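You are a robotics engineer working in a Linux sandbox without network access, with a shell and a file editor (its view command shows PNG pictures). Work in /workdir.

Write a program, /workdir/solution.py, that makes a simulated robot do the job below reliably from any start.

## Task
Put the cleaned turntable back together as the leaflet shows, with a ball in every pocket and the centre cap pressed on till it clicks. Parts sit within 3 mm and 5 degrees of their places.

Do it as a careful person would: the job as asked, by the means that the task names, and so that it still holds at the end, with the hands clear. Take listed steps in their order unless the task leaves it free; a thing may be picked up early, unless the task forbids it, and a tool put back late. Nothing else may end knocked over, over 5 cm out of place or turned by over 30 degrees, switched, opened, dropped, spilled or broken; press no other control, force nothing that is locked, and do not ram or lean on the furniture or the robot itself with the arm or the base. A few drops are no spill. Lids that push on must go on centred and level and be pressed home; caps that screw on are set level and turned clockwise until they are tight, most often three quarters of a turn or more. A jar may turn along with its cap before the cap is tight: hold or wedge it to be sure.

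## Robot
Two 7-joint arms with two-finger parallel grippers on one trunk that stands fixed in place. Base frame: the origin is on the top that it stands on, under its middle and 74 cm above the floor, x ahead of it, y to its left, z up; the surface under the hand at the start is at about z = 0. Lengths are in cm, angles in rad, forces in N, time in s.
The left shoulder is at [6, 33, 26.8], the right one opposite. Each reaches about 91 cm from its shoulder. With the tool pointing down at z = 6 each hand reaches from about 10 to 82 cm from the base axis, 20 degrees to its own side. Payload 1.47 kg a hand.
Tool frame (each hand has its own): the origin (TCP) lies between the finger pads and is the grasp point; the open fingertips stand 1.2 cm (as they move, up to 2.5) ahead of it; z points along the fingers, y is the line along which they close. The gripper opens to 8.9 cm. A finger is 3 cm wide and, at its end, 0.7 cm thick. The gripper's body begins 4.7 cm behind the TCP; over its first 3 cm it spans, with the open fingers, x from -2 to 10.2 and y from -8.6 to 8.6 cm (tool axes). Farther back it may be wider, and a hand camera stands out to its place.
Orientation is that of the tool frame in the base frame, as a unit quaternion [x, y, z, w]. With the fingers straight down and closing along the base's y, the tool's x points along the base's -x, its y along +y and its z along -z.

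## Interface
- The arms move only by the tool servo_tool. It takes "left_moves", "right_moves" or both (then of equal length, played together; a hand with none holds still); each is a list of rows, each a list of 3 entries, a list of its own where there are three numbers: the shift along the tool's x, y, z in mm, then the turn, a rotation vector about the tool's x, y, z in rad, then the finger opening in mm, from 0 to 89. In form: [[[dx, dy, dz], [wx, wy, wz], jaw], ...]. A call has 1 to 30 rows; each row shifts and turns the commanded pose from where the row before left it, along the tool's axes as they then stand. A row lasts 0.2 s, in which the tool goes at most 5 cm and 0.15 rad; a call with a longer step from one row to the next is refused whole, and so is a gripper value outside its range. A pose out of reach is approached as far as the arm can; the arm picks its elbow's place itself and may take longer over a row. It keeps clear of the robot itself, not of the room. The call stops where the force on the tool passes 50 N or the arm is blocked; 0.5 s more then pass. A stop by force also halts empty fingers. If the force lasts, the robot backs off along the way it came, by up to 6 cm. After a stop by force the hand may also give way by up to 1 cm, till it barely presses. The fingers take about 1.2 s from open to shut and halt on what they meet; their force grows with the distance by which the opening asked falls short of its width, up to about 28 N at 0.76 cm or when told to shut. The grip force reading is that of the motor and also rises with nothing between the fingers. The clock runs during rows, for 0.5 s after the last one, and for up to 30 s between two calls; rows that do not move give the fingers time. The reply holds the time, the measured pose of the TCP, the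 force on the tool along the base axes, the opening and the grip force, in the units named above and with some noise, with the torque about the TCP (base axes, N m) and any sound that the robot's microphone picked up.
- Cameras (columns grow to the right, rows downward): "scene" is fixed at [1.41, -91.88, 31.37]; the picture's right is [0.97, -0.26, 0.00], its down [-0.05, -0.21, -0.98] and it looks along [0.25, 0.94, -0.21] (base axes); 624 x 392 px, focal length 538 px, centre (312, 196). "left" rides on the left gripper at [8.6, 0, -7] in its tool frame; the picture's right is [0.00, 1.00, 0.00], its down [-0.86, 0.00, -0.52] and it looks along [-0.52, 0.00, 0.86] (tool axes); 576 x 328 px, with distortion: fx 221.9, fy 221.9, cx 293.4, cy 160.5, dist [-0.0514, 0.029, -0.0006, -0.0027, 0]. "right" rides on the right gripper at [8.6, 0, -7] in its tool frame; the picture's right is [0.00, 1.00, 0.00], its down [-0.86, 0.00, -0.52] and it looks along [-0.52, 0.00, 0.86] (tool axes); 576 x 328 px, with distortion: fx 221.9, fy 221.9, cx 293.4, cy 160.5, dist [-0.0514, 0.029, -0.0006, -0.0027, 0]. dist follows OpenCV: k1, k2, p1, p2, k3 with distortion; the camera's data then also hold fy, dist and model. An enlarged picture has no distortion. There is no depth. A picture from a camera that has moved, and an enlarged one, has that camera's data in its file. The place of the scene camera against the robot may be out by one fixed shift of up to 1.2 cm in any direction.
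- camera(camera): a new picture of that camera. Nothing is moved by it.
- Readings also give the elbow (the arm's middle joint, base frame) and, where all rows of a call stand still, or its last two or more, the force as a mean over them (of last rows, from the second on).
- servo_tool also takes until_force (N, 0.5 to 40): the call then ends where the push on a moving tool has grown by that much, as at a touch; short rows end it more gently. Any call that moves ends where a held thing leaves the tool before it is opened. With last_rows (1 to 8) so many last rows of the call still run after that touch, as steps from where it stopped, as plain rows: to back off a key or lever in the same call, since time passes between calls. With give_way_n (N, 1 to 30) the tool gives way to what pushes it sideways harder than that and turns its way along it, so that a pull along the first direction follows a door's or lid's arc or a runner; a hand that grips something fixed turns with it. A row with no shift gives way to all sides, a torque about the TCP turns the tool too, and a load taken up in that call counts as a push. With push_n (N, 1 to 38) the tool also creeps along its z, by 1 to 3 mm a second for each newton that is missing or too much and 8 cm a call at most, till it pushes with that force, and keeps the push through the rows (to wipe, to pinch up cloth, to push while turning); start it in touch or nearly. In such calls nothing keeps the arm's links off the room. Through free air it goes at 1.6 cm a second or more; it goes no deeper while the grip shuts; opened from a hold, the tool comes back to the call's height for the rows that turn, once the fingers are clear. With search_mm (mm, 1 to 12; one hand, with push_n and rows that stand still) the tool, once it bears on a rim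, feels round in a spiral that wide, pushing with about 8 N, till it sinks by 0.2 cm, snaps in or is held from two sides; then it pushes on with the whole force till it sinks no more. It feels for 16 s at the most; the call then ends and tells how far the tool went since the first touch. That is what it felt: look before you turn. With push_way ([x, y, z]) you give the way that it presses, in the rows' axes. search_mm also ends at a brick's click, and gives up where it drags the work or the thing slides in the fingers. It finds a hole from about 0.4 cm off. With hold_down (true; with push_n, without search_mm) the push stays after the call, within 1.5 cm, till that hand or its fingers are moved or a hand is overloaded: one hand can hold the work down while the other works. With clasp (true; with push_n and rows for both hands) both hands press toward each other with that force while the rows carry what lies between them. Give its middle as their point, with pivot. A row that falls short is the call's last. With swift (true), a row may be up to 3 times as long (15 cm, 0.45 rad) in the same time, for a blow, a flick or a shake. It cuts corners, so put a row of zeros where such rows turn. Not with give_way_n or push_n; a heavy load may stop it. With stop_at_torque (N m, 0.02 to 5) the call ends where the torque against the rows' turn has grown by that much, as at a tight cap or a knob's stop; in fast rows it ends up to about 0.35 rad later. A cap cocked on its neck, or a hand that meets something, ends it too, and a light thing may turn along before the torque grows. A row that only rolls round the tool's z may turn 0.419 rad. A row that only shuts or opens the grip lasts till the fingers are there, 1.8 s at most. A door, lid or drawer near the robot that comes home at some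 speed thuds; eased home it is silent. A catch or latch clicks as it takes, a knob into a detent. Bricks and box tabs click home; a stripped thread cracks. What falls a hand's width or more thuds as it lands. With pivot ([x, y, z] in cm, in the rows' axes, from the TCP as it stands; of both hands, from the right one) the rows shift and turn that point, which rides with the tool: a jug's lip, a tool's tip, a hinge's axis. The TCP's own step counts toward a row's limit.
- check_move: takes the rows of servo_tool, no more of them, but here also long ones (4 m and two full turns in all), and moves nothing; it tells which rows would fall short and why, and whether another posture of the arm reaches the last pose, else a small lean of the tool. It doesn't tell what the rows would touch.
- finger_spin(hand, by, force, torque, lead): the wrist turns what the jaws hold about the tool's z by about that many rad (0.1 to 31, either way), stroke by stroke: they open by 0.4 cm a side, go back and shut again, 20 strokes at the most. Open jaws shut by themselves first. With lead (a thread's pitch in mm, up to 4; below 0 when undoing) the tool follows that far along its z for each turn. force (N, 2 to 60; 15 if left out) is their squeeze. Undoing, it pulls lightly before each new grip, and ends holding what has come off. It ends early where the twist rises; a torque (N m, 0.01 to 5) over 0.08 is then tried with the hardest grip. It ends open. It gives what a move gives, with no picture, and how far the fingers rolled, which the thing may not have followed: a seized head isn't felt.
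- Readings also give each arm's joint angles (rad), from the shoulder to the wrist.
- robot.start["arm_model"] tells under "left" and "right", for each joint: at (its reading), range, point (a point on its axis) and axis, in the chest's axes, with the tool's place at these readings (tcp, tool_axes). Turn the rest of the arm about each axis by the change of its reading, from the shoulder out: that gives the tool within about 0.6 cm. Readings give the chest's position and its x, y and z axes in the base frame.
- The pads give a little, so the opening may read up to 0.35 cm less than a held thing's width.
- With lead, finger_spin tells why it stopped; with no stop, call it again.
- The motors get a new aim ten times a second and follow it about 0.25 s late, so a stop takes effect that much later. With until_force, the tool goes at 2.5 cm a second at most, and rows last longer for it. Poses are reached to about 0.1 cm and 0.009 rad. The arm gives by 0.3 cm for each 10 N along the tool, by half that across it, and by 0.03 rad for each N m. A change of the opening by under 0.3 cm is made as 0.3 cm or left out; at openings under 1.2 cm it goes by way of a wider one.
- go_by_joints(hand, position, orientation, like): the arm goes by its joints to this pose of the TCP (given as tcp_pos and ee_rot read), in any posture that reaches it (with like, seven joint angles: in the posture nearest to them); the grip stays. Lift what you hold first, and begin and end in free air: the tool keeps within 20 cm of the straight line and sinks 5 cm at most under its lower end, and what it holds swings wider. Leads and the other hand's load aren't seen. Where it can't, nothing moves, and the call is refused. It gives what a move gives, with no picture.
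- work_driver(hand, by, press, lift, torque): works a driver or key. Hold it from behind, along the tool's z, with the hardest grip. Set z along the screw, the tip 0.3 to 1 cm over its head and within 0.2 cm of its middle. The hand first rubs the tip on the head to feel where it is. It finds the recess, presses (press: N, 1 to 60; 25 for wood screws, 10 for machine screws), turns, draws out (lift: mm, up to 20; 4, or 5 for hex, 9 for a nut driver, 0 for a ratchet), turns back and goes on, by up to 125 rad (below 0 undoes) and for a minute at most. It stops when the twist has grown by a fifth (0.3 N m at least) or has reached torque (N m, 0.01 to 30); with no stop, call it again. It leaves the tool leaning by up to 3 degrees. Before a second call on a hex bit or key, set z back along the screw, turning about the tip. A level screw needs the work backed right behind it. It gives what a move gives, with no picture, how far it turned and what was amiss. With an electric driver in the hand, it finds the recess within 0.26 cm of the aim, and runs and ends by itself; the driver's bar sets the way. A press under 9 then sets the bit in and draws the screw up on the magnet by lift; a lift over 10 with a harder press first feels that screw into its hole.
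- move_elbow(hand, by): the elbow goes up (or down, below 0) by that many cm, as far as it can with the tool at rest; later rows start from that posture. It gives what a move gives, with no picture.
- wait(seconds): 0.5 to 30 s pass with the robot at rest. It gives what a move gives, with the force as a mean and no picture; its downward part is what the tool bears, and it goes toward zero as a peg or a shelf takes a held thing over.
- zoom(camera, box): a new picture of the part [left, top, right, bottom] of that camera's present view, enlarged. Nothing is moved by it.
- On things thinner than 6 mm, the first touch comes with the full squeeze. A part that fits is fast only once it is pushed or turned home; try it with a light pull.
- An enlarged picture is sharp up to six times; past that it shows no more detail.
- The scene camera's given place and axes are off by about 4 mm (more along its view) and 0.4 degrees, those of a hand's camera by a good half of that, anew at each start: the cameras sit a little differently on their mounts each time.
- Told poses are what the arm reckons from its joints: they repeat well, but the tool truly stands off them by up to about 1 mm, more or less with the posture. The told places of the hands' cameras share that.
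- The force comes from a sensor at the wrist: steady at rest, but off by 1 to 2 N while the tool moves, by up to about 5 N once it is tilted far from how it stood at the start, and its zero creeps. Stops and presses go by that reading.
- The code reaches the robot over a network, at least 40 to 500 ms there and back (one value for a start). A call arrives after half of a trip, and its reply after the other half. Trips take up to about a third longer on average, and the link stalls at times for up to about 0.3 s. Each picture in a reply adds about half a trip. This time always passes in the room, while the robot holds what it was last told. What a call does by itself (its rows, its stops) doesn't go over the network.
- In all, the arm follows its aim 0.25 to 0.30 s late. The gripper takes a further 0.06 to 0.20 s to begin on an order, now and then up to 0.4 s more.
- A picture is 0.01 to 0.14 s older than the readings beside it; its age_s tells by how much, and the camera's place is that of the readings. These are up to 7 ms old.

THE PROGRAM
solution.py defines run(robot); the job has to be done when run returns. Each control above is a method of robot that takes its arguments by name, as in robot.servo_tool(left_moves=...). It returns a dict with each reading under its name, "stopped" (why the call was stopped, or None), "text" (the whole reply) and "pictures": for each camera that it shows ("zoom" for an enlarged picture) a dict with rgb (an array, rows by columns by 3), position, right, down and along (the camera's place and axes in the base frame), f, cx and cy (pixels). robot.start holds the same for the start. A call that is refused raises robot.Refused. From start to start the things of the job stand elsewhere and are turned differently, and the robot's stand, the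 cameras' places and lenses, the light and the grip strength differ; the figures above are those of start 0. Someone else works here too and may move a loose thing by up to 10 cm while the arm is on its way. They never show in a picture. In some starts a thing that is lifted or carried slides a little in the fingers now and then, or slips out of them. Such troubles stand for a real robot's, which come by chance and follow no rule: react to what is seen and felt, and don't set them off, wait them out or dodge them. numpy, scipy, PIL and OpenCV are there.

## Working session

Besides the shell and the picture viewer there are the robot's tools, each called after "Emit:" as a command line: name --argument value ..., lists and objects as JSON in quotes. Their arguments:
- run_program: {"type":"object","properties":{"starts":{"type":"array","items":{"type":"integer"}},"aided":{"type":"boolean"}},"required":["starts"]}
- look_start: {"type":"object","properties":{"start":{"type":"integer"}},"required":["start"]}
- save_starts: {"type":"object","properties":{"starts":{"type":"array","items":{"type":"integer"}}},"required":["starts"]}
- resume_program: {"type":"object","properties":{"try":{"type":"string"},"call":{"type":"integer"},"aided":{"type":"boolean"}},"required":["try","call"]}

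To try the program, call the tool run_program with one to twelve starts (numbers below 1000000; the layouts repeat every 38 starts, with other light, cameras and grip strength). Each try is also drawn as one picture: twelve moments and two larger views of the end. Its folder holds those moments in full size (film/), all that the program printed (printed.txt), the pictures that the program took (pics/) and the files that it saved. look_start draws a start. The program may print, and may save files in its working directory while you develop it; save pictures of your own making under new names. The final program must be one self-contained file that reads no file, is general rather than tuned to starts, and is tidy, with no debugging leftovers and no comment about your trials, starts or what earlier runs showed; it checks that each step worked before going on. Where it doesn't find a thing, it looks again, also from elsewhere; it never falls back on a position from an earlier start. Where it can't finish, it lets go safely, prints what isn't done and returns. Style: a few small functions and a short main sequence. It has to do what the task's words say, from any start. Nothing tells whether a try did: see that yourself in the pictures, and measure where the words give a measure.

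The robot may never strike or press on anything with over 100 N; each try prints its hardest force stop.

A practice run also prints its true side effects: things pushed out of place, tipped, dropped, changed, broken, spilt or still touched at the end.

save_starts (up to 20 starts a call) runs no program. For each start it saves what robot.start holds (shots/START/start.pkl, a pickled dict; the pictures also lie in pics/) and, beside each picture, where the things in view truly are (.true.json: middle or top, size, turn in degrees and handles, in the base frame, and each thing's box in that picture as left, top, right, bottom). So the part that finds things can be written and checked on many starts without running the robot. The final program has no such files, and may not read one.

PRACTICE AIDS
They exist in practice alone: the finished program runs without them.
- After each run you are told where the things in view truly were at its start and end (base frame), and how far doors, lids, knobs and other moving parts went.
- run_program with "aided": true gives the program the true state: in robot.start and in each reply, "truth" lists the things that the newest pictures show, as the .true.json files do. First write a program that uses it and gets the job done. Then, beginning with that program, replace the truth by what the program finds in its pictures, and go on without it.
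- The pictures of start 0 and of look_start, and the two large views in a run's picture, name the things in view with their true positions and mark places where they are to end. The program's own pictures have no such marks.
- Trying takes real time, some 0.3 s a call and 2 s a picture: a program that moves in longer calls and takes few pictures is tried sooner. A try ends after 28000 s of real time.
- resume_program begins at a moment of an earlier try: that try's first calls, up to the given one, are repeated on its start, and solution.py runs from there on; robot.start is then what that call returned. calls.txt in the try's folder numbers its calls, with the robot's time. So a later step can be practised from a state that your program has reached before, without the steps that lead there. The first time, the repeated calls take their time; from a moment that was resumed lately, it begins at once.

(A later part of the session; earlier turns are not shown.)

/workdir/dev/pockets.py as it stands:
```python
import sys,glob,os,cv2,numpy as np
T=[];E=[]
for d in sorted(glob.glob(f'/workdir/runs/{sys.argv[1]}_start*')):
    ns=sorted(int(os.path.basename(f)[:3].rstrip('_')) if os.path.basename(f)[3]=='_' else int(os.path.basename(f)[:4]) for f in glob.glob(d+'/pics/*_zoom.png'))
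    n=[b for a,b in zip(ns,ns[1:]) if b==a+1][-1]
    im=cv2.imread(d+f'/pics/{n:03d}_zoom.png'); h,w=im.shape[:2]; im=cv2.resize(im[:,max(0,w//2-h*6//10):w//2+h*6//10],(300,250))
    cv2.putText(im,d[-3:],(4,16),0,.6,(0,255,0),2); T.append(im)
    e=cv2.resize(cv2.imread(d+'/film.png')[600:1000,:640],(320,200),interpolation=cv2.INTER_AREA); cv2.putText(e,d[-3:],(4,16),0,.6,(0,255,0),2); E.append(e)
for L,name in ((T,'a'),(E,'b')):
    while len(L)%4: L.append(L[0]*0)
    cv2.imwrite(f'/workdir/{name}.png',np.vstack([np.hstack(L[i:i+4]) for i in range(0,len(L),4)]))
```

Emit:
run_program --starts '[316,321,39,159]'

```text
start 316: the program ran to its end; ended at 876 s after 444 calls; force stops 0; side effects: none; picture: runs/053_start316/film.png
truly, at the start (base frame, cm): brass bush middle [22.7, 9.7, 1.9], turned 57.0 degrees; ball cage middle [13.2, -0.1, 0.7], turned -8.0 degrees; steel ball middle [26.5, -6.9, 0.8], turned 45.0 degrees; steel ball middle [22.0, -14.5, 0.8], turned 89.0 degrees; steel ball middle [30.8, -6.8, 0.8], turned -26.0 degrees; steel ball middle [31.2, -11.6, 0.8], turned -67.0 degrees; steel ball middle [36.8, 6.9, 0.8], turned 71.0 degrees; steel ball middle [50.8, -15.1, 0.8], turned -118.0 degrees; steel ball middle [40.8, -24.2, 0.8], turned 149.0 degrees; steel ball middle [59.9, -19.3, 0.8], turned -1.0 degrees; top race middle [33.9, 34.4, 0.9], turned -96.0 degrees; turntable platter middle [29.9, 58.6, 1.5], turned 126.0 degrees; centre cap middle [15.7, 24.4, 0.6], turned 158.0 degrees; turntable foot middle [33.6, 17.0, 5.3], turned -90.0 degrees; leaflet middle [62.8, 17.6, 13.3], turned -90.0 degrees; ball holder middle [42.1, -8.5, 0.7], turned -90.0 degrees
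truly, at the end (base frame, cm): brass bush middle [33.6, 17.0, 7.9], turned 77.0 degrees; ball cage middle [33.7, 17.1, 6.8], turned 38.0 degrees; top race middle [33.7, 17.1, 8.5], turned -130.0 degrees; turntable platter middle [33.6, 17.0, 9.4], turned 38.0 degrees; centre cap middle [33.6, 17.0, 10.4], turned 89.0 degrees; chocolate brownie middle [30.6, -60.0, 1.1], turned -96.0 degrees; sugar rose middle [26.4, 83.3, 2.7], turned -90.0 degrees; cake candle middle [31.6, 83.3, 5.0], turned -90.0 degrees; sugar rose middle [26.4, 88.5, 2.7], turned -90.0 degrees; cake candle middle [31.6, 88.5, 5.0], turned -90.0 degrees; heart topper middle [36.8, 83.3, 5.4], turned -90.0 degrees; decoration block middle [31.6, 88.5, 1.5], turned -90.0 degrees; cake candle middle [36.8, 88.5, 5.0], turned -90.0 degrees; cake candle middle [36.8, 93.7, 5.0], turned -90.0 degrees
Once more, as the cap has to be laid where a level hand can take it first.
The turntable is together, and its cap has clicked.

start 321: the program ran to its end; ended at 978 s after 471 calls; force stops 0; side effects: none; picture: runs/053_start321/film.png
truly, at the start (base frame, cm): brass bush middle [49.7, 3.9, 1.9], turned -26.0 degrees; ball cage middle [27.8, -4.9, 0.7], turned -62.0 degrees; steel ball middle [24.9, -15.3, 0.8], turned -23.0 degrees; steel ball middle [50.5, -6.5, 0.8], turned -156.0 degrees; steel ball middle [50.8, -2.4, 0.8], turned -111.0 degrees; steel ball middle [18.9, 22.2, 0.8], turned 144.0 degrees; steel ball middle [21.2, -16.4, 0.8], turned -92.0 degrees; steel ball middle [38.7, -24.3, 0.8], turned 141.0 degrees; steel ball middle [47.7, 18.1, 0.8], turned -6.0 degrees; top race middle [46.1, 33.9, 0.9], turned -99.0 degrees; turntable platter middle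 [18.7, 54.1, 1.5], turned -53.0 degrees; centre cap middle [30.5, 29.9, 0.6], turned 84.0 degrees; ball holder middle [42.1, -8.5, 0.7], turned -90.0 degrees; leaflet middle [63.5, 17.0, 13.3], turned -90.0 degrees; turntable foot middle [33.6, 17.0, 5.3], turned -90.0 degrees
truly, at the end (base frame, cm): brass bush middle [33.6, 17.0, 7.9], turned 22.0 degrees; ball cage middle [33.7, 17.0, 6.7], turned -36.0 degrees; steel ball middle [29.6, 16.4, 6.8], turned -40.0 degrees; steel ball middle [37.1, 14.5, 6.8], turned 178.0 degrees; steel ball middle [34.3, 12.9, 6.8], turned 165.0 degrees; steel ball middle [30.4, 19.5, 6.8], turned 169.0 degrees; steel ball middle [31.3, 13.6, 6.8], turned 154.0 degrees; steel ball middle [36.2, 20.5, 6.8], turned 10.0 degrees; top race middle [33.6, 17.1, 8.5], turned -130.0 degrees; turntable platter middle [33.6, 17.0, 9.4], turned -53.0 degrees; centre cap middle [33.6, 17.0, 10.4], turned 59.0 degrees; chocolate brownie middle [30.6, -60.0, 1.1], turned -96.0 degrees; sugar rose middle [26.4, 83.3, 2.7], turned -90.0 degrees; cake candle middle [31.6, 83.3, 5.0], turned -90.0 degrees; sugar rose middle [26.4, 88.5, 2.7], turned -90.0 degrees; cake candle middle [31.6, 88.5, 5.0], turned -90.0 degrees
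Once more, as the fingers do not get down round the ball.
The turntable is together, and its cap has clicked.

start 39: the program ran to its end; ended at 796 s after 439 calls; force stops 0; side effects: none; picture: runs/053_start39/film.png
truly, at the start (base frame, cm): brass bush middle [35.7, 17.7, 1.9], turned 47.0 degrees; ball cage middle [24.5, -34.1, 0.7], turned 145.0 degrees; steel ball middle [51.5, -27.0, 0.8], turned -44.0 degrees; steel ball middle [40.2, 8.2, 0.8], turned 8.0 degrees; steel ball middle [22.9, -4.0, 0.8], turned 115.0 degrees; steel ball middle [17.1, -21.1, 0.8], turned 21.0 degrees; steel ball middle [50.5, -5.4, 0.8], turned -166.0 degrees; steel ball middle [22.7, -23.3, 0.8], turned 5.0 degrees; steel ball middle [42.7, -44.8, 0.8], turned -90.0 degrees; steel ball middle [48.4, -11.9, 0.8], turned -123.0 degrees; top race middle [23.1, 14.6, 0.9], turned -24.0 degrees; turntable platter middle [35.5, 35.3, 1.5], turned -6.0 degrees; centre cap middle [30.5, -18.1, 0.6], turned 58.0 degrees; turntable foot middle [33.6, -3.0, 5.3], turned -90.0 degrees; ball holder middle [42.1, -28.5, 0.7], turned -90.0 degrees; leaflet middle [63.5, -3.0, 13.3], turned -90.0 degrees
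truly, at the end (base frame, cm): brass bush middle [33.6, -3.0, 7.9], turned -160.0 degrees; ball cage middle [33.7, -2.9, 6.7], turned -167.0 degrees; steel ball middle [35.9, 0.6, 6.8], turned 16.0 degrees; top race middle [33.7, -2.9, 8.5], turned -47.0 degrees; turntable platter middle [33.7, -3.0, 9.4], turned -6.0 degrees; centre cap middle [33.6, -3.0, 10.4], turned 133.0 degrees; heart topper middle [36.8, 63.3, 5.4], turned -90.0 degrees; cake candle middle [31.6, 68.5, 5.0], turned -90.0 degrees; cake candle middle [31.6, 63.3, 5.0], turned -90.0 degrees; cake candle middle [36.8, 68.5, 5.0], turned -90.0 degrees; cake candle middle [36.8, 73.7, 5.0], turned -90.0 degrees; sugar rose middle [26.4, 68.5, 2.7], turned -90.0 degrees; sugar rose middle [26.4, 63.3, 2.7], turned -90.0 degrees; sugar rose middle [31.6, 73.7, 2.7], turned -90.0 degrees; decoration block middle [31.6, 68.5, 1.5], turned -90.0 degrees; chocolate brownie middle [30.6, -80.0, 1.1], turned -96.0 degrees
Once more, as the bush has slipped.
The turntable is together, and its cap has clicked.

start 159: the program ran to its end; ended at 760 s after 404 calls; force stops 0; side effects: none; picture: runs/053_start159/film.png
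truly, at the start (base frame, cm): brass bush middle [50.6, -21.1, 1.9], turned -135.0 degrees; ball cage middle [18.7, -21.2, 0.7], turned -73.0 degrees; steel ball middle [47.5, 12.3, 0.8], turned 10.0 degrees; steel ball middle [45.5, 0.1, 0.8], turned 59.0 degrees; steel ball middle [41.1, -4.2, 0.8], turned 134.0 degrees; steel ball middle [35.8, -4.4, 0.8], turned -43.0 degrees; steel ball middle [50.3, 16.3, 0.8], turned 69.0 degrees; steel ball middle [47.5, -3.9, 0.8], turned 70.0 degrees; steel ball middle [47.6, 8.1, 0.8], turned -108.0 degrees; top race middle [40.4, 24.9, 0.9], turned -74.0 degrees; turntable platter middle [41.8, 50.3, 1.5], turned -142.0 degrees; centre cap middle [21.9, 18.3, 0.6], turned -46.0 degrees; ball holder middle [42.1, -18.5, 0.7], turned -90.0 degrees; turntable foot middle [33.6, 7.0, 5.3], turned -90.0 degrees; leaflet middle [63.1, 5.9, 13.3], turned -90.0 degrees
truly, at the end (base frame, cm): ball cage middle [33.6, 7.1, 6.7], turned -31.0 degrees; steel ball middle [30.0, 9.3, 6.8], turned 120.0 degrees; steel ball middle [35.7, 10.7, 6.8], turned 20.0 degrees; steel ball middle [31.5, 3.4, 6.8], turned -5.0 degrees; steel ball middle [29.5, 6.0, 6.8], turned 54.0 degrees; steel ball middle [32.5, 11.2, 6.8], turned 165.0 degrees; steel ball middle [34.7, 3.2, 6.8], turned 65.0 degrees; steel ball middle [37.8, 8.2, 6.8], turned 132.0 degrees; top race middle [33.7, 7.1, 8.5], turned -103.0 degrees; turntable platter middle [33.6, 7.1, 9.4], turned 133.0 degrees; centre cap middle [33.6, 7.0, 10.4], turned -62.0 degrees; chocolate brownie middle [30.6, -70.0, 1.1], turned -96.0 degrees; sugar rose middle [26.4, 73.3, 2.7], turned -90.0 degrees; sugar rose middle [26.4, 78.5, 2.7], turned -90.0 degrees; cake candle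 middle [31.6, 73.3, 5.0], turned -90.0 degrees; cake candle middle [31.6, 78.5, 5.0], turned -90.0 degrees
The turntable is together, and its cap has clicked.
```

Emit:
run_program --starts '[324,325,326,337,341,342,348,352,356,366,370,372]'

```text
start 324: the program ran to its end; ended at 853 s after 431 calls; force stops 0; side effects: none; picture: runs/054_start324/film.png
truly, at the start (base frame, cm): brass bush middle [14.2, -21.7, 1.9], turned 82.0 degrees; ball cage middle [27.0, -43.0, 0.7], turned -173.0 degrees; steel ball middle [53.0, -38.6, 0.8], turned 96.0 degrees; steel ball middle [38.9, -26.9, 0.8], turned -53.0 degrees; steel ball middle [37.2, -52.6, 0.8], turned 16.0 degrees; steel ball middle [54.7, -50.3, 0.8], turned -177.0 degrees; steel ball middle [23.3, -24.9, 0.8], turned -24.0 degrees; steel ball middle [43.6, -22.4, 0.8], turned 78.0 degrees; steel ball middle [58.4, -38.5, 0.8], turned -48.0 degrees; steel ball middle [50.1, -32.1, 0.8], turned -75.0 degrees; top race middle [44.9, 3.9, 0.9], turned -75.0 degrees; turntable platter middle [21.1, 11.5, 1.5], turned 157.0 degrees; centre cap middle [21.9, -10.7, 0.6], turned 86.0 degrees; leaflet middle [63.5, -13.0, 13.3], turned -90.0 degrees; turntable foot middle [33.6, -13.0, 5.3], turned -90.0 degrees; ball holder middle [42.1, -38.5, 0.7], turned -90.0 degrees
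truly, at the end (base frame, cm): ball cage middle [33.7, -12.9, 6.7], turned -110.0 degrees; turntable platter middle [33.6, -13.0, 9.4], turned -175.0 degrees; centre cap middle [33.6, -13.0, 10.4], turned 86.0 degrees; sugar rose middle [26.4, 58.5, 2.7], turned -90.0 degrees; sugar rose middle [31.6, 63.7, 2.7], turned -90.0 degrees; cake candle middle [31.6, 58.5, 5.0], turned -90.0 degrees; sugar rose middle [26.4, 53.3, 2.7], turned -90.0 degrees; cake candle middle [36.8, 63.7, 5.0], turned -90.0 degrees; cake candle middle [31.6, 53.3, 5.0], turned -90.0 degrees; decoration block middle [31.6, 58.5, 1.5], turned -90.0 degrees; cake candle middle [36.8, 58.5, 5.0], turned -90.0 degrees; heart topper middle [36.8, 53.3, 5.4], turned -90.0 degrees
Once more, as the fingers did not close on the centre cap.
The turntable is together, and its cap has clicked.

start 325: the program ran to its end; ended at 890 s after 433 calls; force stops 0; side effects: none; picture: runs/054_start325/film.png
truly, at the start (base frame, cm): brass bush middle [12.2, 0.8, 1.9], turned 32.0 degrees; ball cage middle [16.5, -17.5, 0.7], turned 75.0 degrees; steel ball middle [31.4, -34.8, 0.8], turned 79.0 degrees; steel ball middle [40.3, 3.1, 0.8], turned 164.0 degrees; steel ball middle [45.5, 3.4, 0.8], turned -114.0 degrees; steel ball middle [8.5, 5.1, 0.8], turned -111.0 degrees; steel ball middle [41.5, 19.7, 0.8], turned -179.0 degrees; steel ball middle [17.3, 3.3, 0.8], turned -63.0 degrees; steel ball middle [22.4, -34.0, 0.8], turned -11.0 degrees; steel ball middle [45.6, -23.0, 0.8], turned 127.0 degrees; top race middle [30.9, 24.2, 0.9], turned -98.0 degrees; turntable platter middle [25.0, 44.4, 1.5], turned 83.0 degrees; centre cap middle [30.6, -6.1, 0.6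], turned 171.0 degrees; leaflet middle [58.5, 7.0, 13.3], turned -90.0 degrees; ball holder middle [37.1, -18.5, 0.7], turned -90.0 degrees; turntable foot middle [28.6, 7.0, 5.3], turned -90.0 degrees
truly, at the end (base frame, cm): brass bush middle [28.6, 7.0, 7.9], turned 66.0 degrees; ball cage middle [28.6, 6.9, 6.7], turned 119.0 degrees; top race middle [28.6, 7.0, 8.5], turned -126.0 degrees; turntable platter middle [28.6, 6.9, 9.4], turned 113.0 degrees; centre cap middle [28.6, 7.0, 10.4], turned -175.0 degrees; sugar rose middle [21.4, 73.3, 2.7], turned -90.0 degrees; sugar rose middle [21.4, 78.5, 2.7], turned -90.0 degrees; cake candle middle [26.6, 73.3, 5.0], turned -90.0 degrees; cake candle middle [26.6, 78.5, 5.0], turned -90.0 degrees; heart topper middle [31.8, 73.3, 5.4], turned -90.0 degrees; cake candle middle [31.8, 78.5, 5.0], turned -90.0 degrees; decoration block middle [26.6, 78.5, 1.5], turned -90.0 degrees; chocolate brownie middle [25.6, -70.0, 1.1], turned -96.0 degrees; cake candle middle [31.8, 83.7, 5.0], turned -90.0 degrees
Once more, as the fingers did not close on the centre cap.
The turntable is together, and its cap has clicked.

start 326: the program ran to its end; ended at 1179 s after 577 calls; force stops 0; side effects: none; picture: runs/054_start326/film.png
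truly, at the start (base frame, cm): brass bush middle [49.7, -32.7, 1.9], turned -25.0 degrees; ball cage middle [13.9, -45.3, 0.7], turned 10.0 degrees; steel ball middle [53.0, -51.8, 0.8], turned 160.0 degrees; steel ball middle [37.2, -64.7, 0.8], turned 96.0 degrees; steel ball middle [44.6, -35.7, 0.8], turned 46.0 degrees; steel ball middle [18.6, -32.6, 0.8], turned -178.0 degrees; steel ball middle [24.2, -40.5, 0.8], turned -56.0 degrees; steel ball middle [28.5, -45.9, 0.8], turned -85.0 degrees; steel ball middle [50.2, -19.9, 0.8], turned 120.0 degrees; steel ball middle [53.5, -61.3, 0.8], turned -61.0 degrees; top race middle [44.5, -8.3, 0.9], turned -91.0 degrees; turntable platter middle [23.1, 7.5, 1.5], turned -66.0 degrees; centre cap middle [20.1, -18.2, 0.6], turned -88.0 degrees; turntable foot middle [33.6, -23.0, 5.3], turned -90.0 degrees; leaflet middle [62.8, -23.7, 13.3], turned -90.0 degrees
truly, at the end (base frame, cm): brass bush middle [33.6, -23.0, 7.9], turned -18.0 degrees; ball cage middle [33.7, -23.0, 6.7], turned 87.0 degrees; steel ball middle [33.3, -27.1, 6.8], turned 67.0 degrees; steel ball middle [30.5, -25.8, 6.8], turned 24.0 degrees; top race middle [33.6, -23.0, 8.5], turned -103.0 degrees; turntable platter middle [33.6, -23.0, 9.4], turned -66.0 degrees; centre cap middle [33.6, -23.0, 10.4], turned 144.0 degrees; sugar rose middle [31.6, 53.7, 2.7], turned -90.0 degrees; sugar rose middle [26.4, 48.5, 2.7], turned -90.0 degrees; cake candle middle [31.6, 48.5, 5.0], turned -90.0 degrees
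Once more, as the bush has slipped.
Once more, as the fallen bush has to be laid where there is more room first.
Once more, as there is no way for a hand to get where it is needed.
Once more, as the fingers do not get down round the bush.
The turntable is together, and its cap has clicked.

start 337: the program ran to its end; ended at 832 s after 453 calls; force stops 0; side effects: none; picture: runs/054_start337/film.png
truly, at the start (base frame, cm): brass bush middle [33.7, 1.0, 1.9], turned 119.0 degrees; ball cage middle [20.9, -8.2, 0.7], turned 137.0 degrees; steel ball middle [53.0, -5.9, 0.8], turned -111.0 degrees; steel ball middle [61.1, -5.1, 0.8], turned 132.0 degrees; steel ball middle [28.5, 2.7, 0.8], turned 89.0 degrees; steel ball middle [43.6, 7.0, 0.8], turned 73.0 degrees; steel ball middle [48.9, 6.6, 0.8], turned -28.0 degrees; steel ball middle [44.2, 1.7, 0.8], turned -145.0 degrees; steel ball middle [44.1, 12.5, 0.8], turned 10.0 degrees; steel ball middle [38.5, -25.4, 0.8], turned -68.0 degrees; top race middle [35.6, 32.1, 0.9], turned -84.0 degrees; turntable platter middle [34.7, 58.8, 1.5], turned 19.0 degrees; centre cap middle [14.7, 22.2, 0.6], turned -31.0 degrees; turntable foot middle [33.6, 17.0, 5.3], turned -90.0 degrees; leaflet middle [62.8, 20.7, 13.3], turned -89.0 degrees; ball holder middle [41.6, -10.8, 0.7], turned -91.0 degrees
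truly, at the end (base frame, cm): brass bush middle [33.6, 17.0, 7.9], turned 136.0 degrees; top race middle [33.6, 17.0, 8.5], turned -121.0 degrees; turntable platter middle [33.6, 17.0, 9.4], turned -48.0 degrees; centre cap middle [33.6, 17.0, 10.4], turned -125.0 degrees; sugar rose middle [26.4, 83.3, 2.7], turned -90.0 degrees; cake candle middle [31.6, 83.3, 5.0], turned -90.0 degrees; sugar rose middle [26.4, 88.5, 2.7], turned -90.0 degrees; cake candle middle [31.6, 88.5, 5.0], turned -90.0 degrees; heart topper middle [36.8, 83.3, 5.4], turned -90.0 degrees; decoration block middle [31.6, 88.5, 1.5], turned -90.0 degrees; cake candle middle [36.8, 88.5, 5.0], turned -90.0 degrees; chocolate brownie middle [30.6, -60.0, 1.1], turned -96.0 degrees; sugar rose middle [31.6, 93.7, 2.7], turned -90.0 degrees; cake candle middle [36.8, 93.7, 5.0], turned -90.0 degrees
Once more, as the centre cap does not go on.
The turntable is together, and its cap has clicked.

start 341: the program ran to its end; ended at 707 s after 387 calls; force stops 0; side effects: none; picture: runs/054_start341/film.png
truly, at the start (base frame, cm): brass bush middle [18.1, -18.2, 1.9], turned -70.0 degrees; ball cage middle [18.8, -48.3, 0.7], turned 98.0 degrees; steel ball middle [48.6, -52.3, 0.8], turned -71.0 degrees; steel ball middle [48.1, -39.6, 0.8], turned -120.0 degrees; steel ball middle [50.7, -58.6, 0.8], turned -123.0 degrees; steel ball middle [47.1, -66.8, 0.8], turned 176.0 degrees; steel ball middle [20.4, -31.1, 0.8], turned -9.0 degrees; steel ball middle [54.2, -47.7, 0.8], turned 172.0 degrees; steel ball middle [33.4, -61.8, 0.8], turned -123.0 degrees; top race middle [44.0, -3.2, 0.9], turned -103.0 degrees; turntable platter middle [22.1, 4.8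, 1.5], turned 35.0 degrees; centre cap middle [44.5, -21.5, 0.6], turned 161.0 degrees; leaflet middle [63.5, -23.0, 13.3], turned -90.0 degrees; turntable foot middle [33.6, -23.0, 5.3], turned -90.0 degrees; ball holder middle [39.6, -46.4, 0.7], turned -83.0 degrees
truly, at the end (base frame, cm): ball cage middle [33.7, -22.9, 6.7], turned 161.0 degrees; top race middle [33.6, -22.9, 8.5], turned -121.0 degrees; turntable platter middle [33.6, -23.0, 9.4], turned 35.0 degrees; centre cap middle [33.6, -23.0, 10.4], turned 159.0 degrees; sugar rose middle [31.6, 53.7, 2.7], turned -90.0 degrees; sugar rose middle [26.4, 48.5, 2.7], turned -90.0 degrees; cake candle middle [31.6, 48.5, 5.0], turned -90.0 degrees
The turntable is together, and its cap has clicked.

start 342: the program ran to its end; ended at 912 s after 427 calls; force stops 0; side effects: none; picture: runs/054_start342/film.png
truly, at the start (base frame, cm): brass bush middle [13.5, -14.4, 1.9], turned -151.0 degrees; ball cage middle [25.7, -36.4, 0.7], turned 119.0 degrees; steel ball middle [36.5, -23.6, 0.8], turned -98.0 degrees; steel ball middle [50.2, -31.0, 0.8], turned -175.0 degrees; steel ball middle [45.8, -20.2, 0.8], turned 18.0 degrees; steel ball middle [49.2, -6.8, 0.8], turned 15.0 degrees; steel ball middle [49.1, -25.2, 0.8], turned 95.0 degrees; steel ball middle [32.8, -25.4, 0.8], turned -85.0 degrees; steel ball middle [48.7, -16.3, 0.8], turned -133.0 degrees; steel ball middle [20.5, -9.4, 0.8], turned 110.0 degrees; top race middle [43.7, 5.3, 0.9], turned -107.0 degrees; turntable platter middle [22.9, 10.5, 1.5], turned 14.0 degrees; centre cap middle [19.0, -19.9, 0.6], turned 165.0 degrees; turntable foot middle [33.6, -13.0, 5.3], turned -90.0 degrees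; leaflet middle [63.5, -13.0, 13.3], turned -90.0 degrees; ball holder middle [42.1, -38.5, 0.7], turned -90.0 degrees
truly, at the end (base frame, cm): ball cage middle [33.7, -12.9, 6.7], turned 165.0 degrees; steel ball middle [35.8, -16.7, 6.8], turned -89.0 degrees; steel ball middle [32.5, -17.0, 6.8], turned 115.0 degrees; steel ball middle [30.1, -15.0, 6.8], turned -100.0 degrees; top race middle [33.7, -13.0, 8.5], turned -117.0 degrees; turntable platter middle [33.6, -13.0, 9.4], turned 15.0 degrees; centre cap middle [33.6, -13.0, 10.4], turned 110.0 degrees; sugar rose middle [26.4, 58.5, 2.7], turned -90.0 degrees; sugar rose middle [31.6, 63.7, 2.7], turned -90.0 degrees; cake candle middle [31.6, 58.5, 5.0], turned -90.0 degrees; sugar rose middle [26.4, 53.3, 2.7], turned -90.0 degrees; cake candle middle [36.8, 63.7, 5.0], turned -90.0 degrees; cake candle middle [31.6, 53.3, 5.0], turned -90.0 degrees; decoration block middle [31.6, 58.5, 1.5], turned -90.0 degrees; cake candle middle [36.8, 58.5, 5.0], turned -90.0 degrees; heart topper middle [36.8, 53.3, 5.4], turned -90.0 degrees
Once more, as the centre cap has slipped.
The turntable is together, and its cap has clicked.

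start 348: the program ran to its end; ended at 773 s after 426 calls; force stops 0; side effects: none; picture: runs/054_start348/film.png
truly, at the start (base frame, cm): brass bush middle [13.1, -16.8, 1.9], turned -69.0 degrees; ball cage middle [23.5, -52.1, 0.7], turned 8.0 degrees; steel ball middle [39.6, -33.7, 0.8], turned 11.0 degrees; steel ball middle [33.6, -42.8, 0.8], turned -43.0 degrees; steel ball middle [29.2, -36.3, 0.8], turned 88.0 degrees; steel ball middle [53.2, -48.2, 0.8], turned -87.0 degrees; steel ball middle [49.6, -27.7, 0.8], turned 137.0 degrees; steel ball middle [46.6, -20.1, 0.8], turned 16.0 degrees; steel ball middle [53.3, -56.1, 0.8], turned -75.0 degrees; top race middle [44.6, -8.5, 0.9], turned -90.0 degrees; turntable platter middle [21.0, 6.8, 1.5], turned 38.0 degrees; centre cap middle [49.5, 2.8, 0.6], turned -143.0 degrees; turntable foot middle [33.6, -23.0, 5.3], turned -90.0 degrees; ball holder middle [42.1, -48.5, 0.7], turned -90.0 degrees; leaflet middle [62.6, -22.2, 13.3], turned -88.0 degrees
truly, at the end (base frame, cm): ball cage middle [33.7, -23.0, 6.7], turned 96.0 degrees; steel ball middle [30.9, -26.3, 6.8], turned 27.0 degrees; steel ball middle [34.1, -27.1, 6.8], turned 66.0 degrees; top race middle [33.7, -23.0, 8.5], turned -102.0 degrees; turntable platter middle [33.7, -23.0, 9.4], turned 65.0 degrees; centre cap middle [33.6, -23.0, 10.4], turned 166.0 degrees; sugar rose middle [31.6, 53.7, 2.7], turned -90.0 degrees; sugar rose middle [26.4, 48.5, 2.7], turned -90.0 degrees; cake candle middle [31.6, 48.5, 5.0], turned -90.0 degrees; cake candle middle [36.8, 53.7, 5.0], turned -90.0 degrees
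Once more, as the fingers did not close on the cage.
The turntable is together, and its cap has clicked.

start 352: the program ran to its end; ended at 690 s after 385 calls; force stops 0; side effects: none; picture: runs/054_start352/film.png
truly, at the start (base frame, cm): brass bush middle [49.8, -29.7, 1.9], turned 137.0 degrees; ball cage middle [18.1, -44.8, 0.7], turned -12.0 degrees; steel ball middle [43.7, -50.4, 0.8], turned -78.0 degrees; steel ball middle [52.9, -36.1, 0.8], turned 11.0 degrees; steel ball middle [35.1, -25.9, 0.8], turned 97.0 degrees; steel ball middle [19.2, -22.3, 0.8], turned 70.0 degrees; steel ball middle [32.6, -48.4, 0.8], turned 167.0 degrees; steel ball middle [48.9, -11.6, 0.8], turned 12.0 degrees; steel ball middle [47.2, -23.6, 0.8], turned 52.0 degrees; steel ball middle [48.7, -17.3, 0.8], turned -96.0 degrees; top race middle [16.4, -1.5, 0.9], turned 153.0 degrees; turntable platter middle [28.5, 27.0, 1.5], turned 84.0 degrees; centre cap middle [40.6, 3.1, 0.6], turned -30.0 degrees; ball holder middle [42.1, -38.5, 0.7], turned -90.0 degrees; turntable foot middle [33.6, -13.0, 5.3], turned -90.0 degrees; leaflet middle [63.0, -11.1, 13.3], turned -89.0 degrees
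truly, at the end (base frame, cm): ball cage middle [33.7, -13.0, 6.7], turned 70.0 degrees; steel ball middle [32.4, -16.9, 6.8], turned -122.0 degrees; steel ball middle [35.5, -16.8, 6.8], turned -119.0 degrees; top race middle [33.6, -12.9, 8.5], turned 116.0 degrees; turntable platter middle [33.6, -13.0, 9.4], turned 113.0 degrees; centre cap middle [33.6, -13.0, 10.4], turned -39.0 degrees; sugar rose middle [26.4, 58.5, 2.7], turned -90.0 degrees; sugar rose middle [31.6, 63.7, 2.7], turned -90.0 degrees; cake candle middle [31.6, 58.5, 5.0], turned -90.0 degrees; sugar rose middle [26.4, 53.3, 2.7], turned -90.0 degrees; cake candle middle [36.8, 63.7, 5.0], turned -90.0 degrees; cake candle middle [31.6, 53.3, 5.0], turned -90.0 degrees; decoration block middle [31.6, 58.5, 1.5], turned -90.0 degrees; cake candle middle [36.8, 58.5, 5.0], turned -90.0 degrees; heart topper middle [36.8, 53.3, 5.4], turned -90.0 degrees
The turntable is together, and its cap has clicked.

start 356: the program ran to its end; ended at 759 s after 387 calls; force stops 0; side effects: none; picture: runs/054_start356/film.png
truly, at the start (base frame, cm): brass bush middle [5.1, -9.8, 1.9], turned 80.0 degrees; ball cage middle [23.9, -21.1, 0.7], turned 1.0 degrees; steel ball middle [32.9, -20.8, 0.8], turned -119.0 degrees; steel ball middle [45.5, -12.9, 0.8], turned 167.0 degrees; steel ball middle [31.1, -34.0, 0.8], turned -105.0 degrees; steel ball middle [44.6, -43.2, 0.8], turned 176.0 degrees; steel ball middle [22.3, -12.0, 0.8], turned 74.0 degrees; steel ball middle [46.2, -5.3, 0.8], turned -146.0 degrees; steel ball middle [52.4, -26.8, 0.8], turned 15.0 degrees; steel ball middle [50.5, -10.0, 0.8], turned -120.0 degrees; top race middle [37.3, 13.5,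 0.9], turned -96.0 degrees; turntable platter middle [46.5, 35.5, 1.5], turned 105.0 degrees; centre cap middle [15.0, 0.9, 0.6], turned -113.0 degrees; turntable foot middle [33.6, -3.0, 5.3], turned -90.0 degrees; ball holder middle [42.1, -28.5, 0.7], turned -90.0 degrees; leaflet middle [63.5, -3.0, 13.3], turned -90.0 degrees
truly, at the end (base frame, cm): top race middle [33.7, -3.0, 8.5], turned -117.0 degrees; turntable platter middle [33.6, -3.0, 9.4], turned 104.0 degrees; centre cap middle [33.6, -3.0, 10.4], turned -157.0 degrees; sugar rose middle [26.4, 68.5, 2.7], turned -90.0 degrees; sugar rose middle [26.4, 63.3, 2.7], turned -90.0 degrees; cake candle middle [31.6, 68.5, 5.0], turned -90.0 degrees; sugar rose middle [31.6, 73.7, 2.7], turned -90.0 degrees; cake candle middle [31.6, 63.3, 5.0], turned -90.0 degrees; cake candle middle [36.8, 73.7, 5.0], turned -90.0 degrees; chocolate brownie middle [30.6, -80.0, 1.1], turned -96.0 degrees; heart topper middle [36.8, 63.3, 5.4], turned -90.0 degrees; decoration block middle [31.6, 68.5, 1.5], turned -90.0 degrees; cake candle middle [36.8, 68.5, 5.0], turned -90.0 degrees
The turntable is together, and its cap has clicked.

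start 366: the program ran to its end; ended at 790 s after 415 calls; force stops 0; side effects: none; picture: runs/054_start366/film.png
truly, at the start (base frame, cm): brass bush middle [23.6, -5.1, 1.9], turned 1.0 degrees; ball cage middle [4.8, -13.8, 0.7], turned 162.0 degrees; steel ball middle [33.8, 2.3, 0.8], turned -24.0 degrees; steel ball middle [38.7, 4.1, 0.8], turned -67.0 degrees; steel ball middle [40.5, -12.3, 0.8], turned 64.0 degrees; steel ball middle [32.5, -36.6, 0.8], turned -132.0 degrees; steel ball middle [33.2, -5.9, 0.8], turned 122.0 degrees; steel ball middle [50.3, -18.2, 0.8], turned 135.0 degrees; steel ball middle [14.8, -3.5, 0.8], turned -100.0 degrees; steel ball middle [21.7, -30.0, 0.8], turned -146.0 degrees; top race middle [34.0, 23.7, 0.9], turned -112.0 degrees; turntable platter middle [36.4, 45.1, 1.5], turned -71.0 degrees; centre cap middle [39.7, 12.8, 0.6], turned -138.0 degrees; ball holder middle [32.1, -18.5, 0.7], turned -90.0 degrees; leaflet middle [53.5, 7.0, 13.3], turned -90.0 degrees; turntable foot middle [23.6, 7.0, 5.3], turned -90.0 degrees
truly, at the end (base frame, cm): steel ball middle [27.4, 5.0, 6.8], turned -35.0 degrees; steel ball middle [27.7, 8.1, 6.8], turned -57.0 degrees; top race middle [23.6, 7.1, 8.5], turned -151.0 degrees; turntable platter middle [23.6, 7.0, 9.4], turned -71.0 degrees; centre cap middle [23.6, 7.0, 10.4], turned -155.0 degrees; cake candle middle [21.6, 73.3, 5.0], turned -90.0 degrees; sugar rose middle [16.4, 73.3, 2.7], turned -90.0 degrees; cake candle middle [21.6, 78.5, 5.0], turned -90.0 degrees; sugar rose middle [16.4, 78.5, 2.7], turned -90.0 degrees; heart topper middle [26.8, 73.3, 5.4], turned -90.0 degrees; cake candle middle [26.8, 78.5, 5.0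], turned -90.0 degrees; sugar rose middle [21.6, 83.7, 2.7], turned -90.0 degrees; decoration block middle [21.6, 78.5, 1.5], turned -90.0 degrees; chocolate brownie middle [20.6, -70.0, 1.1], turned -96.0 degrees
The turntable is together, and its cap has clicked.

start 370: the program ran to its end; ended at 751 s after 428 calls; force stops 0; side effects: none; picture: runs/054_start370/film.png
truly, at the start (base frame, cm): brass bush middle [23.3, 3.4, 1.9], turned -41.0 degrees; ball cage middle [18.5, -7.3, 0.7], turned -77.0 degrees; steel ball middle [10.8, 14.5, 0.8], turned 60.0 degrees; steel ball middle [36.6, 13.4, 0.8], turned -83.0 degrees; steel ball middle [18.6, -24.1, 0.8], turned -39.0 degrees; steel ball middle [34.9, 7.5, 0.8], turned 137.0 degrees; steel ball middle [19.6, -17.2, 0.8], turned 148.0 degrees; steel ball middle [28.4, 4.4, 0.8], turned 149.0 degrees; steel ball middle [34.7, 2.3, 0.8], turned 119.0 degrees; steel ball middle [26.9, -20.6, 0.8], turned -106.0 degrees; top race middle [27.2, 33.5, 0.9], turned -98.0 degrees; turntable platter middle [23.4, 57.5, 1.5], turned -84.0 degrees; centre cap middle [2.8, 12.1, 0.6], turned -33.0 degrees; ball holder middle [32.1, -8.5, 0.7], turned -90.0 degrees; leaflet middle [51.6, 11.7, 13.3], turned -89.0 degrees; turntable foot middle [23.6, 17.0, 5.3], turned -90.0 degrees
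truly, at the end (base frame, cm): brass bush middle [23.6, 17.0, 7.9], turned -27.0 degrees; steel ball middle [20.9, 20.2, 6.8], turned -154.0 degrees; steel ball middle [27.8, 16.7, 6.8], turned -97.0 degrees; steel ball middle [26.4, 13.8, 6.8], turned -145.0 degrees; steel ball middle [26.9, 19.8, 6.8], turned -104.0 degrees; steel ball middle [23.3, 12.8, 6.8], turned 123.0 degrees; top race middle [23.7, 17.0, 8.5], turned -142.0 degrees; turntable platter middle [23.6, 17.0, 9.4], turned -112.0 degrees; centre cap middle [23.6, 17.0, 10.4], turned -56.0 degrees; sugar rose middle [17.0, 83.3, 2.7], turned -87.0 degrees; cake candle middle [22.3, 83.6, 5.0], turned -87.0 degrees; heart topper middle [27.4, 83.9, 5.4], turned -87.0 degrees; sugar rose middle [16.7, 88.5, 2.7], turned -87.0 degrees; cake candle middle [21.9, 88.8, 5.0], turned -87.0 degrees; cake candle middle [27.1, 89.1, 5.0], turned -87.0 degrees; decoration block middle [21.9, 88.8, 1.5], turned -86.0 degrees
The turntable is together, and its cap has clicked.

start 372: the program ran to its end; ended at 831 s after 444 calls; force stops 0; side effects: none; picture: runs/054_start372/film.png
truly, at the start (base frame, cm): brass bush middle [19.6, -23.7, 1.9], turned -99.0 degrees; ball cage middle [8.9, -13.8, 0.7], turned -99.0 degrees; steel ball middle [51.3, -19.9, 0.8], turned -159.0 degrees; steel ball middle [25.4, -21.0, 0.8], turned -19.0 degrees; steel ball middle [39.4, -9.8, 0.8], turned 10.0 degrees; steel ball middle [24.0, -17.0, 0.8], turned -28.0 degrees; steel ball middle [26.6, -6.6, 0.8], turned -5.0 degrees; steel ball middle [26.1, -31.5, 0.8], turned 113.0 degrees; top race middle [26.6, 25.1, 0.9], turned 138.0 degrees; turntable platter middle [28.9, 48.4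, 1.5], turned -40.0 degrees; centre cap middle [37.6, -1.7, 0.6], turned -161.0 degrees; turntable foot middle [23.6, 7.0, 5.3], turned -90.0 degrees; leaflet middle [53.5, 7.0, 13.3], turned -90.0 degrees; ball holder middle [32.1, -18.5, 0.7], turned -90.0 degrees
truly, at the end (base frame, cm): steel ball middle [20.3, 9.3, 6.8], turned 76.0 degrees; top race middle [23.6, 7.0, 8.5], turned 90.0 degrees; turntable platter middle [23.6, 7.0, 9.4], turned -52.0 degrees; centre cap middle [23.6, 7.0, 10.4], turned -113.0 degrees; cake candle middle [21.6, 73.3, 5.0], turned -90.0 degrees; sugar rose middle [16.4, 73.3, 2.7], turned -90.0 degrees; cake candle middle [21.6, 78.5, 5.0], turned -90.0 degrees; sugar rose middle [16.4, 78.5, 2.7], turned -90.0 degrees; heart topper middle [26.8, 73.3, 5.4], turned -90.0 degrees; cake candle middle [26.8, 78.5, 5.0], turned -90.0 degrees; sugar rose middle [21.6, 83.7, 2.7], turned -90.0 degrees; cake candle middle [26.8, 83.7, 5.0], turned -90.0 degrees; decoration block middle [21.6, 78.5, 1.5], turned -90.0 degrees; chocolate brownie middle [20.6, -70.0, 1.1], turned -96.0 degrees
The turntable is together, and its cap has clicked.
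```

```bash
cd /workdir; python3 dev/pockets.py 053; cp a.png a1.png; python3 dev/pockets.py 054; python3 - <<'E'
import cv2,numpy as np
a=np.vstack([cv2.imread('a1.png'),cv2.imread('a.png')]); cv2.imwrite('a.png',cv2.resize(a,None,fx=.7,fy=.7,interpolation=cv2.INTER_AREA))
cv2.imwrite('t.png',cv2.imread('runs/054_start370/film.png')[200:])
E
cp solution.py dev/final_c.py; cmp solution.py runs/054_start372/solution.py && echo same; cat runs/05[34]_start*/printed.txt | sort | uniq -c | sort -rn
```

```text
same
     16 The turntable is together, and its cap has clicked.
      2 Once more, as the fingers did not close on the centre cap.
      2 Once more, as the bush has slipped.
      1 Once more, as there is no way for a hand to get where it is needed.
      1 Once more, as the fingers do not get down round the bush.
      1 Once more, as the fingers do not get down round the ball.
      1 Once more, as the fingers did not close on the cage.
      1 Once more, as the fallen bush has to be laid where there is more room first.
      1 Once more, as the centre cap has slipped.
      1 Once more, as the centre cap does not go on.
      1 Once more, as the cap has to be laid where a level hand can take it first.
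```

View /workdir/a.png

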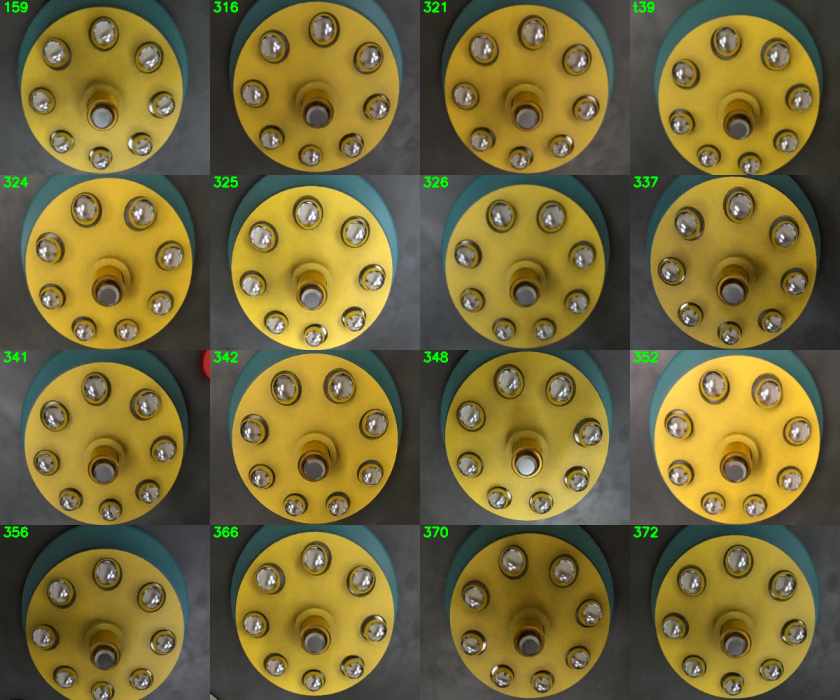

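View /workdir/b.png

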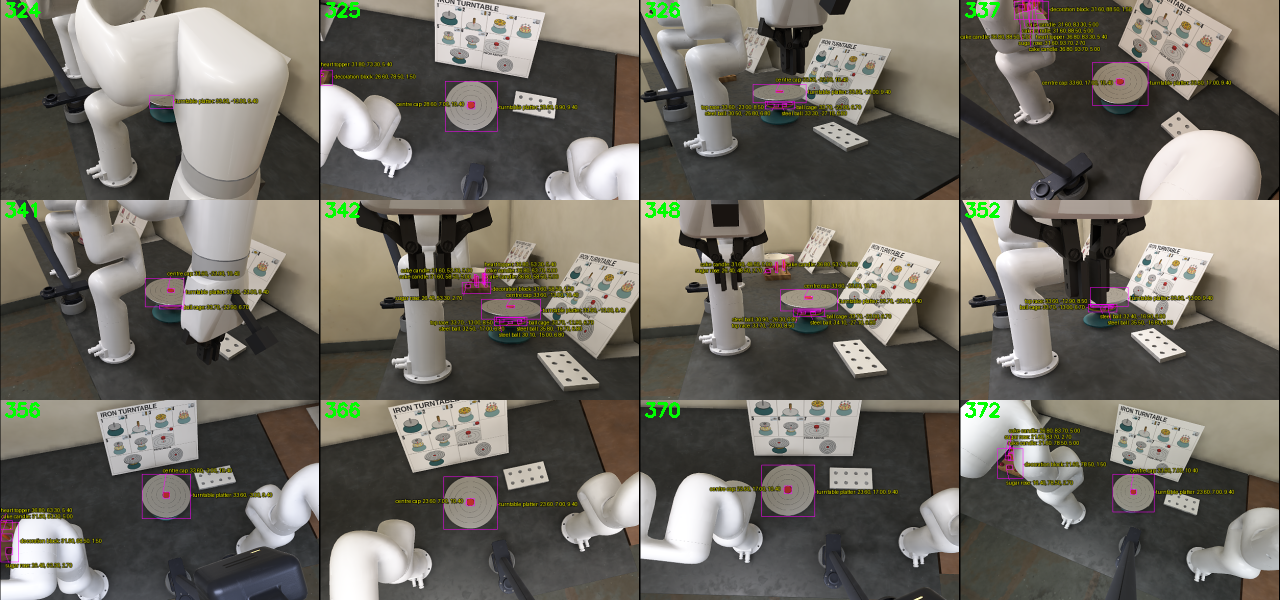

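View /workdir/t.png

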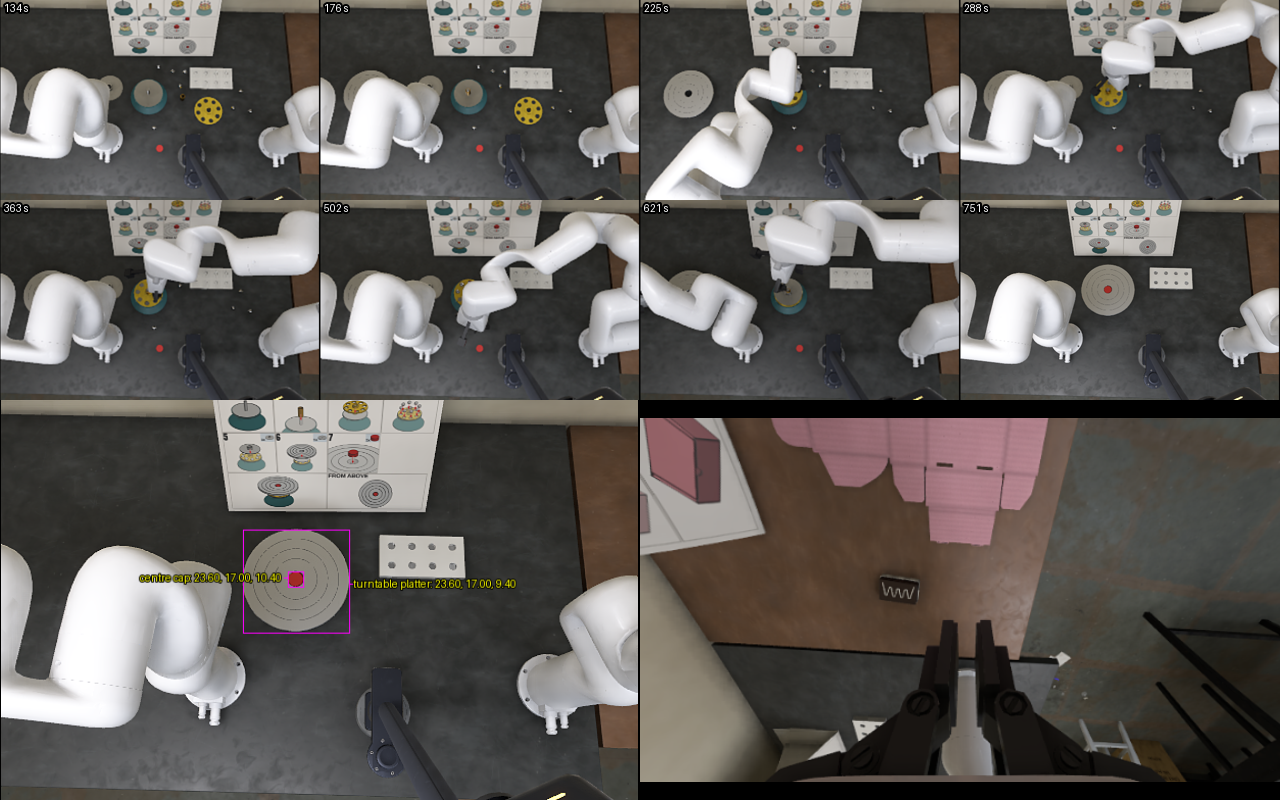

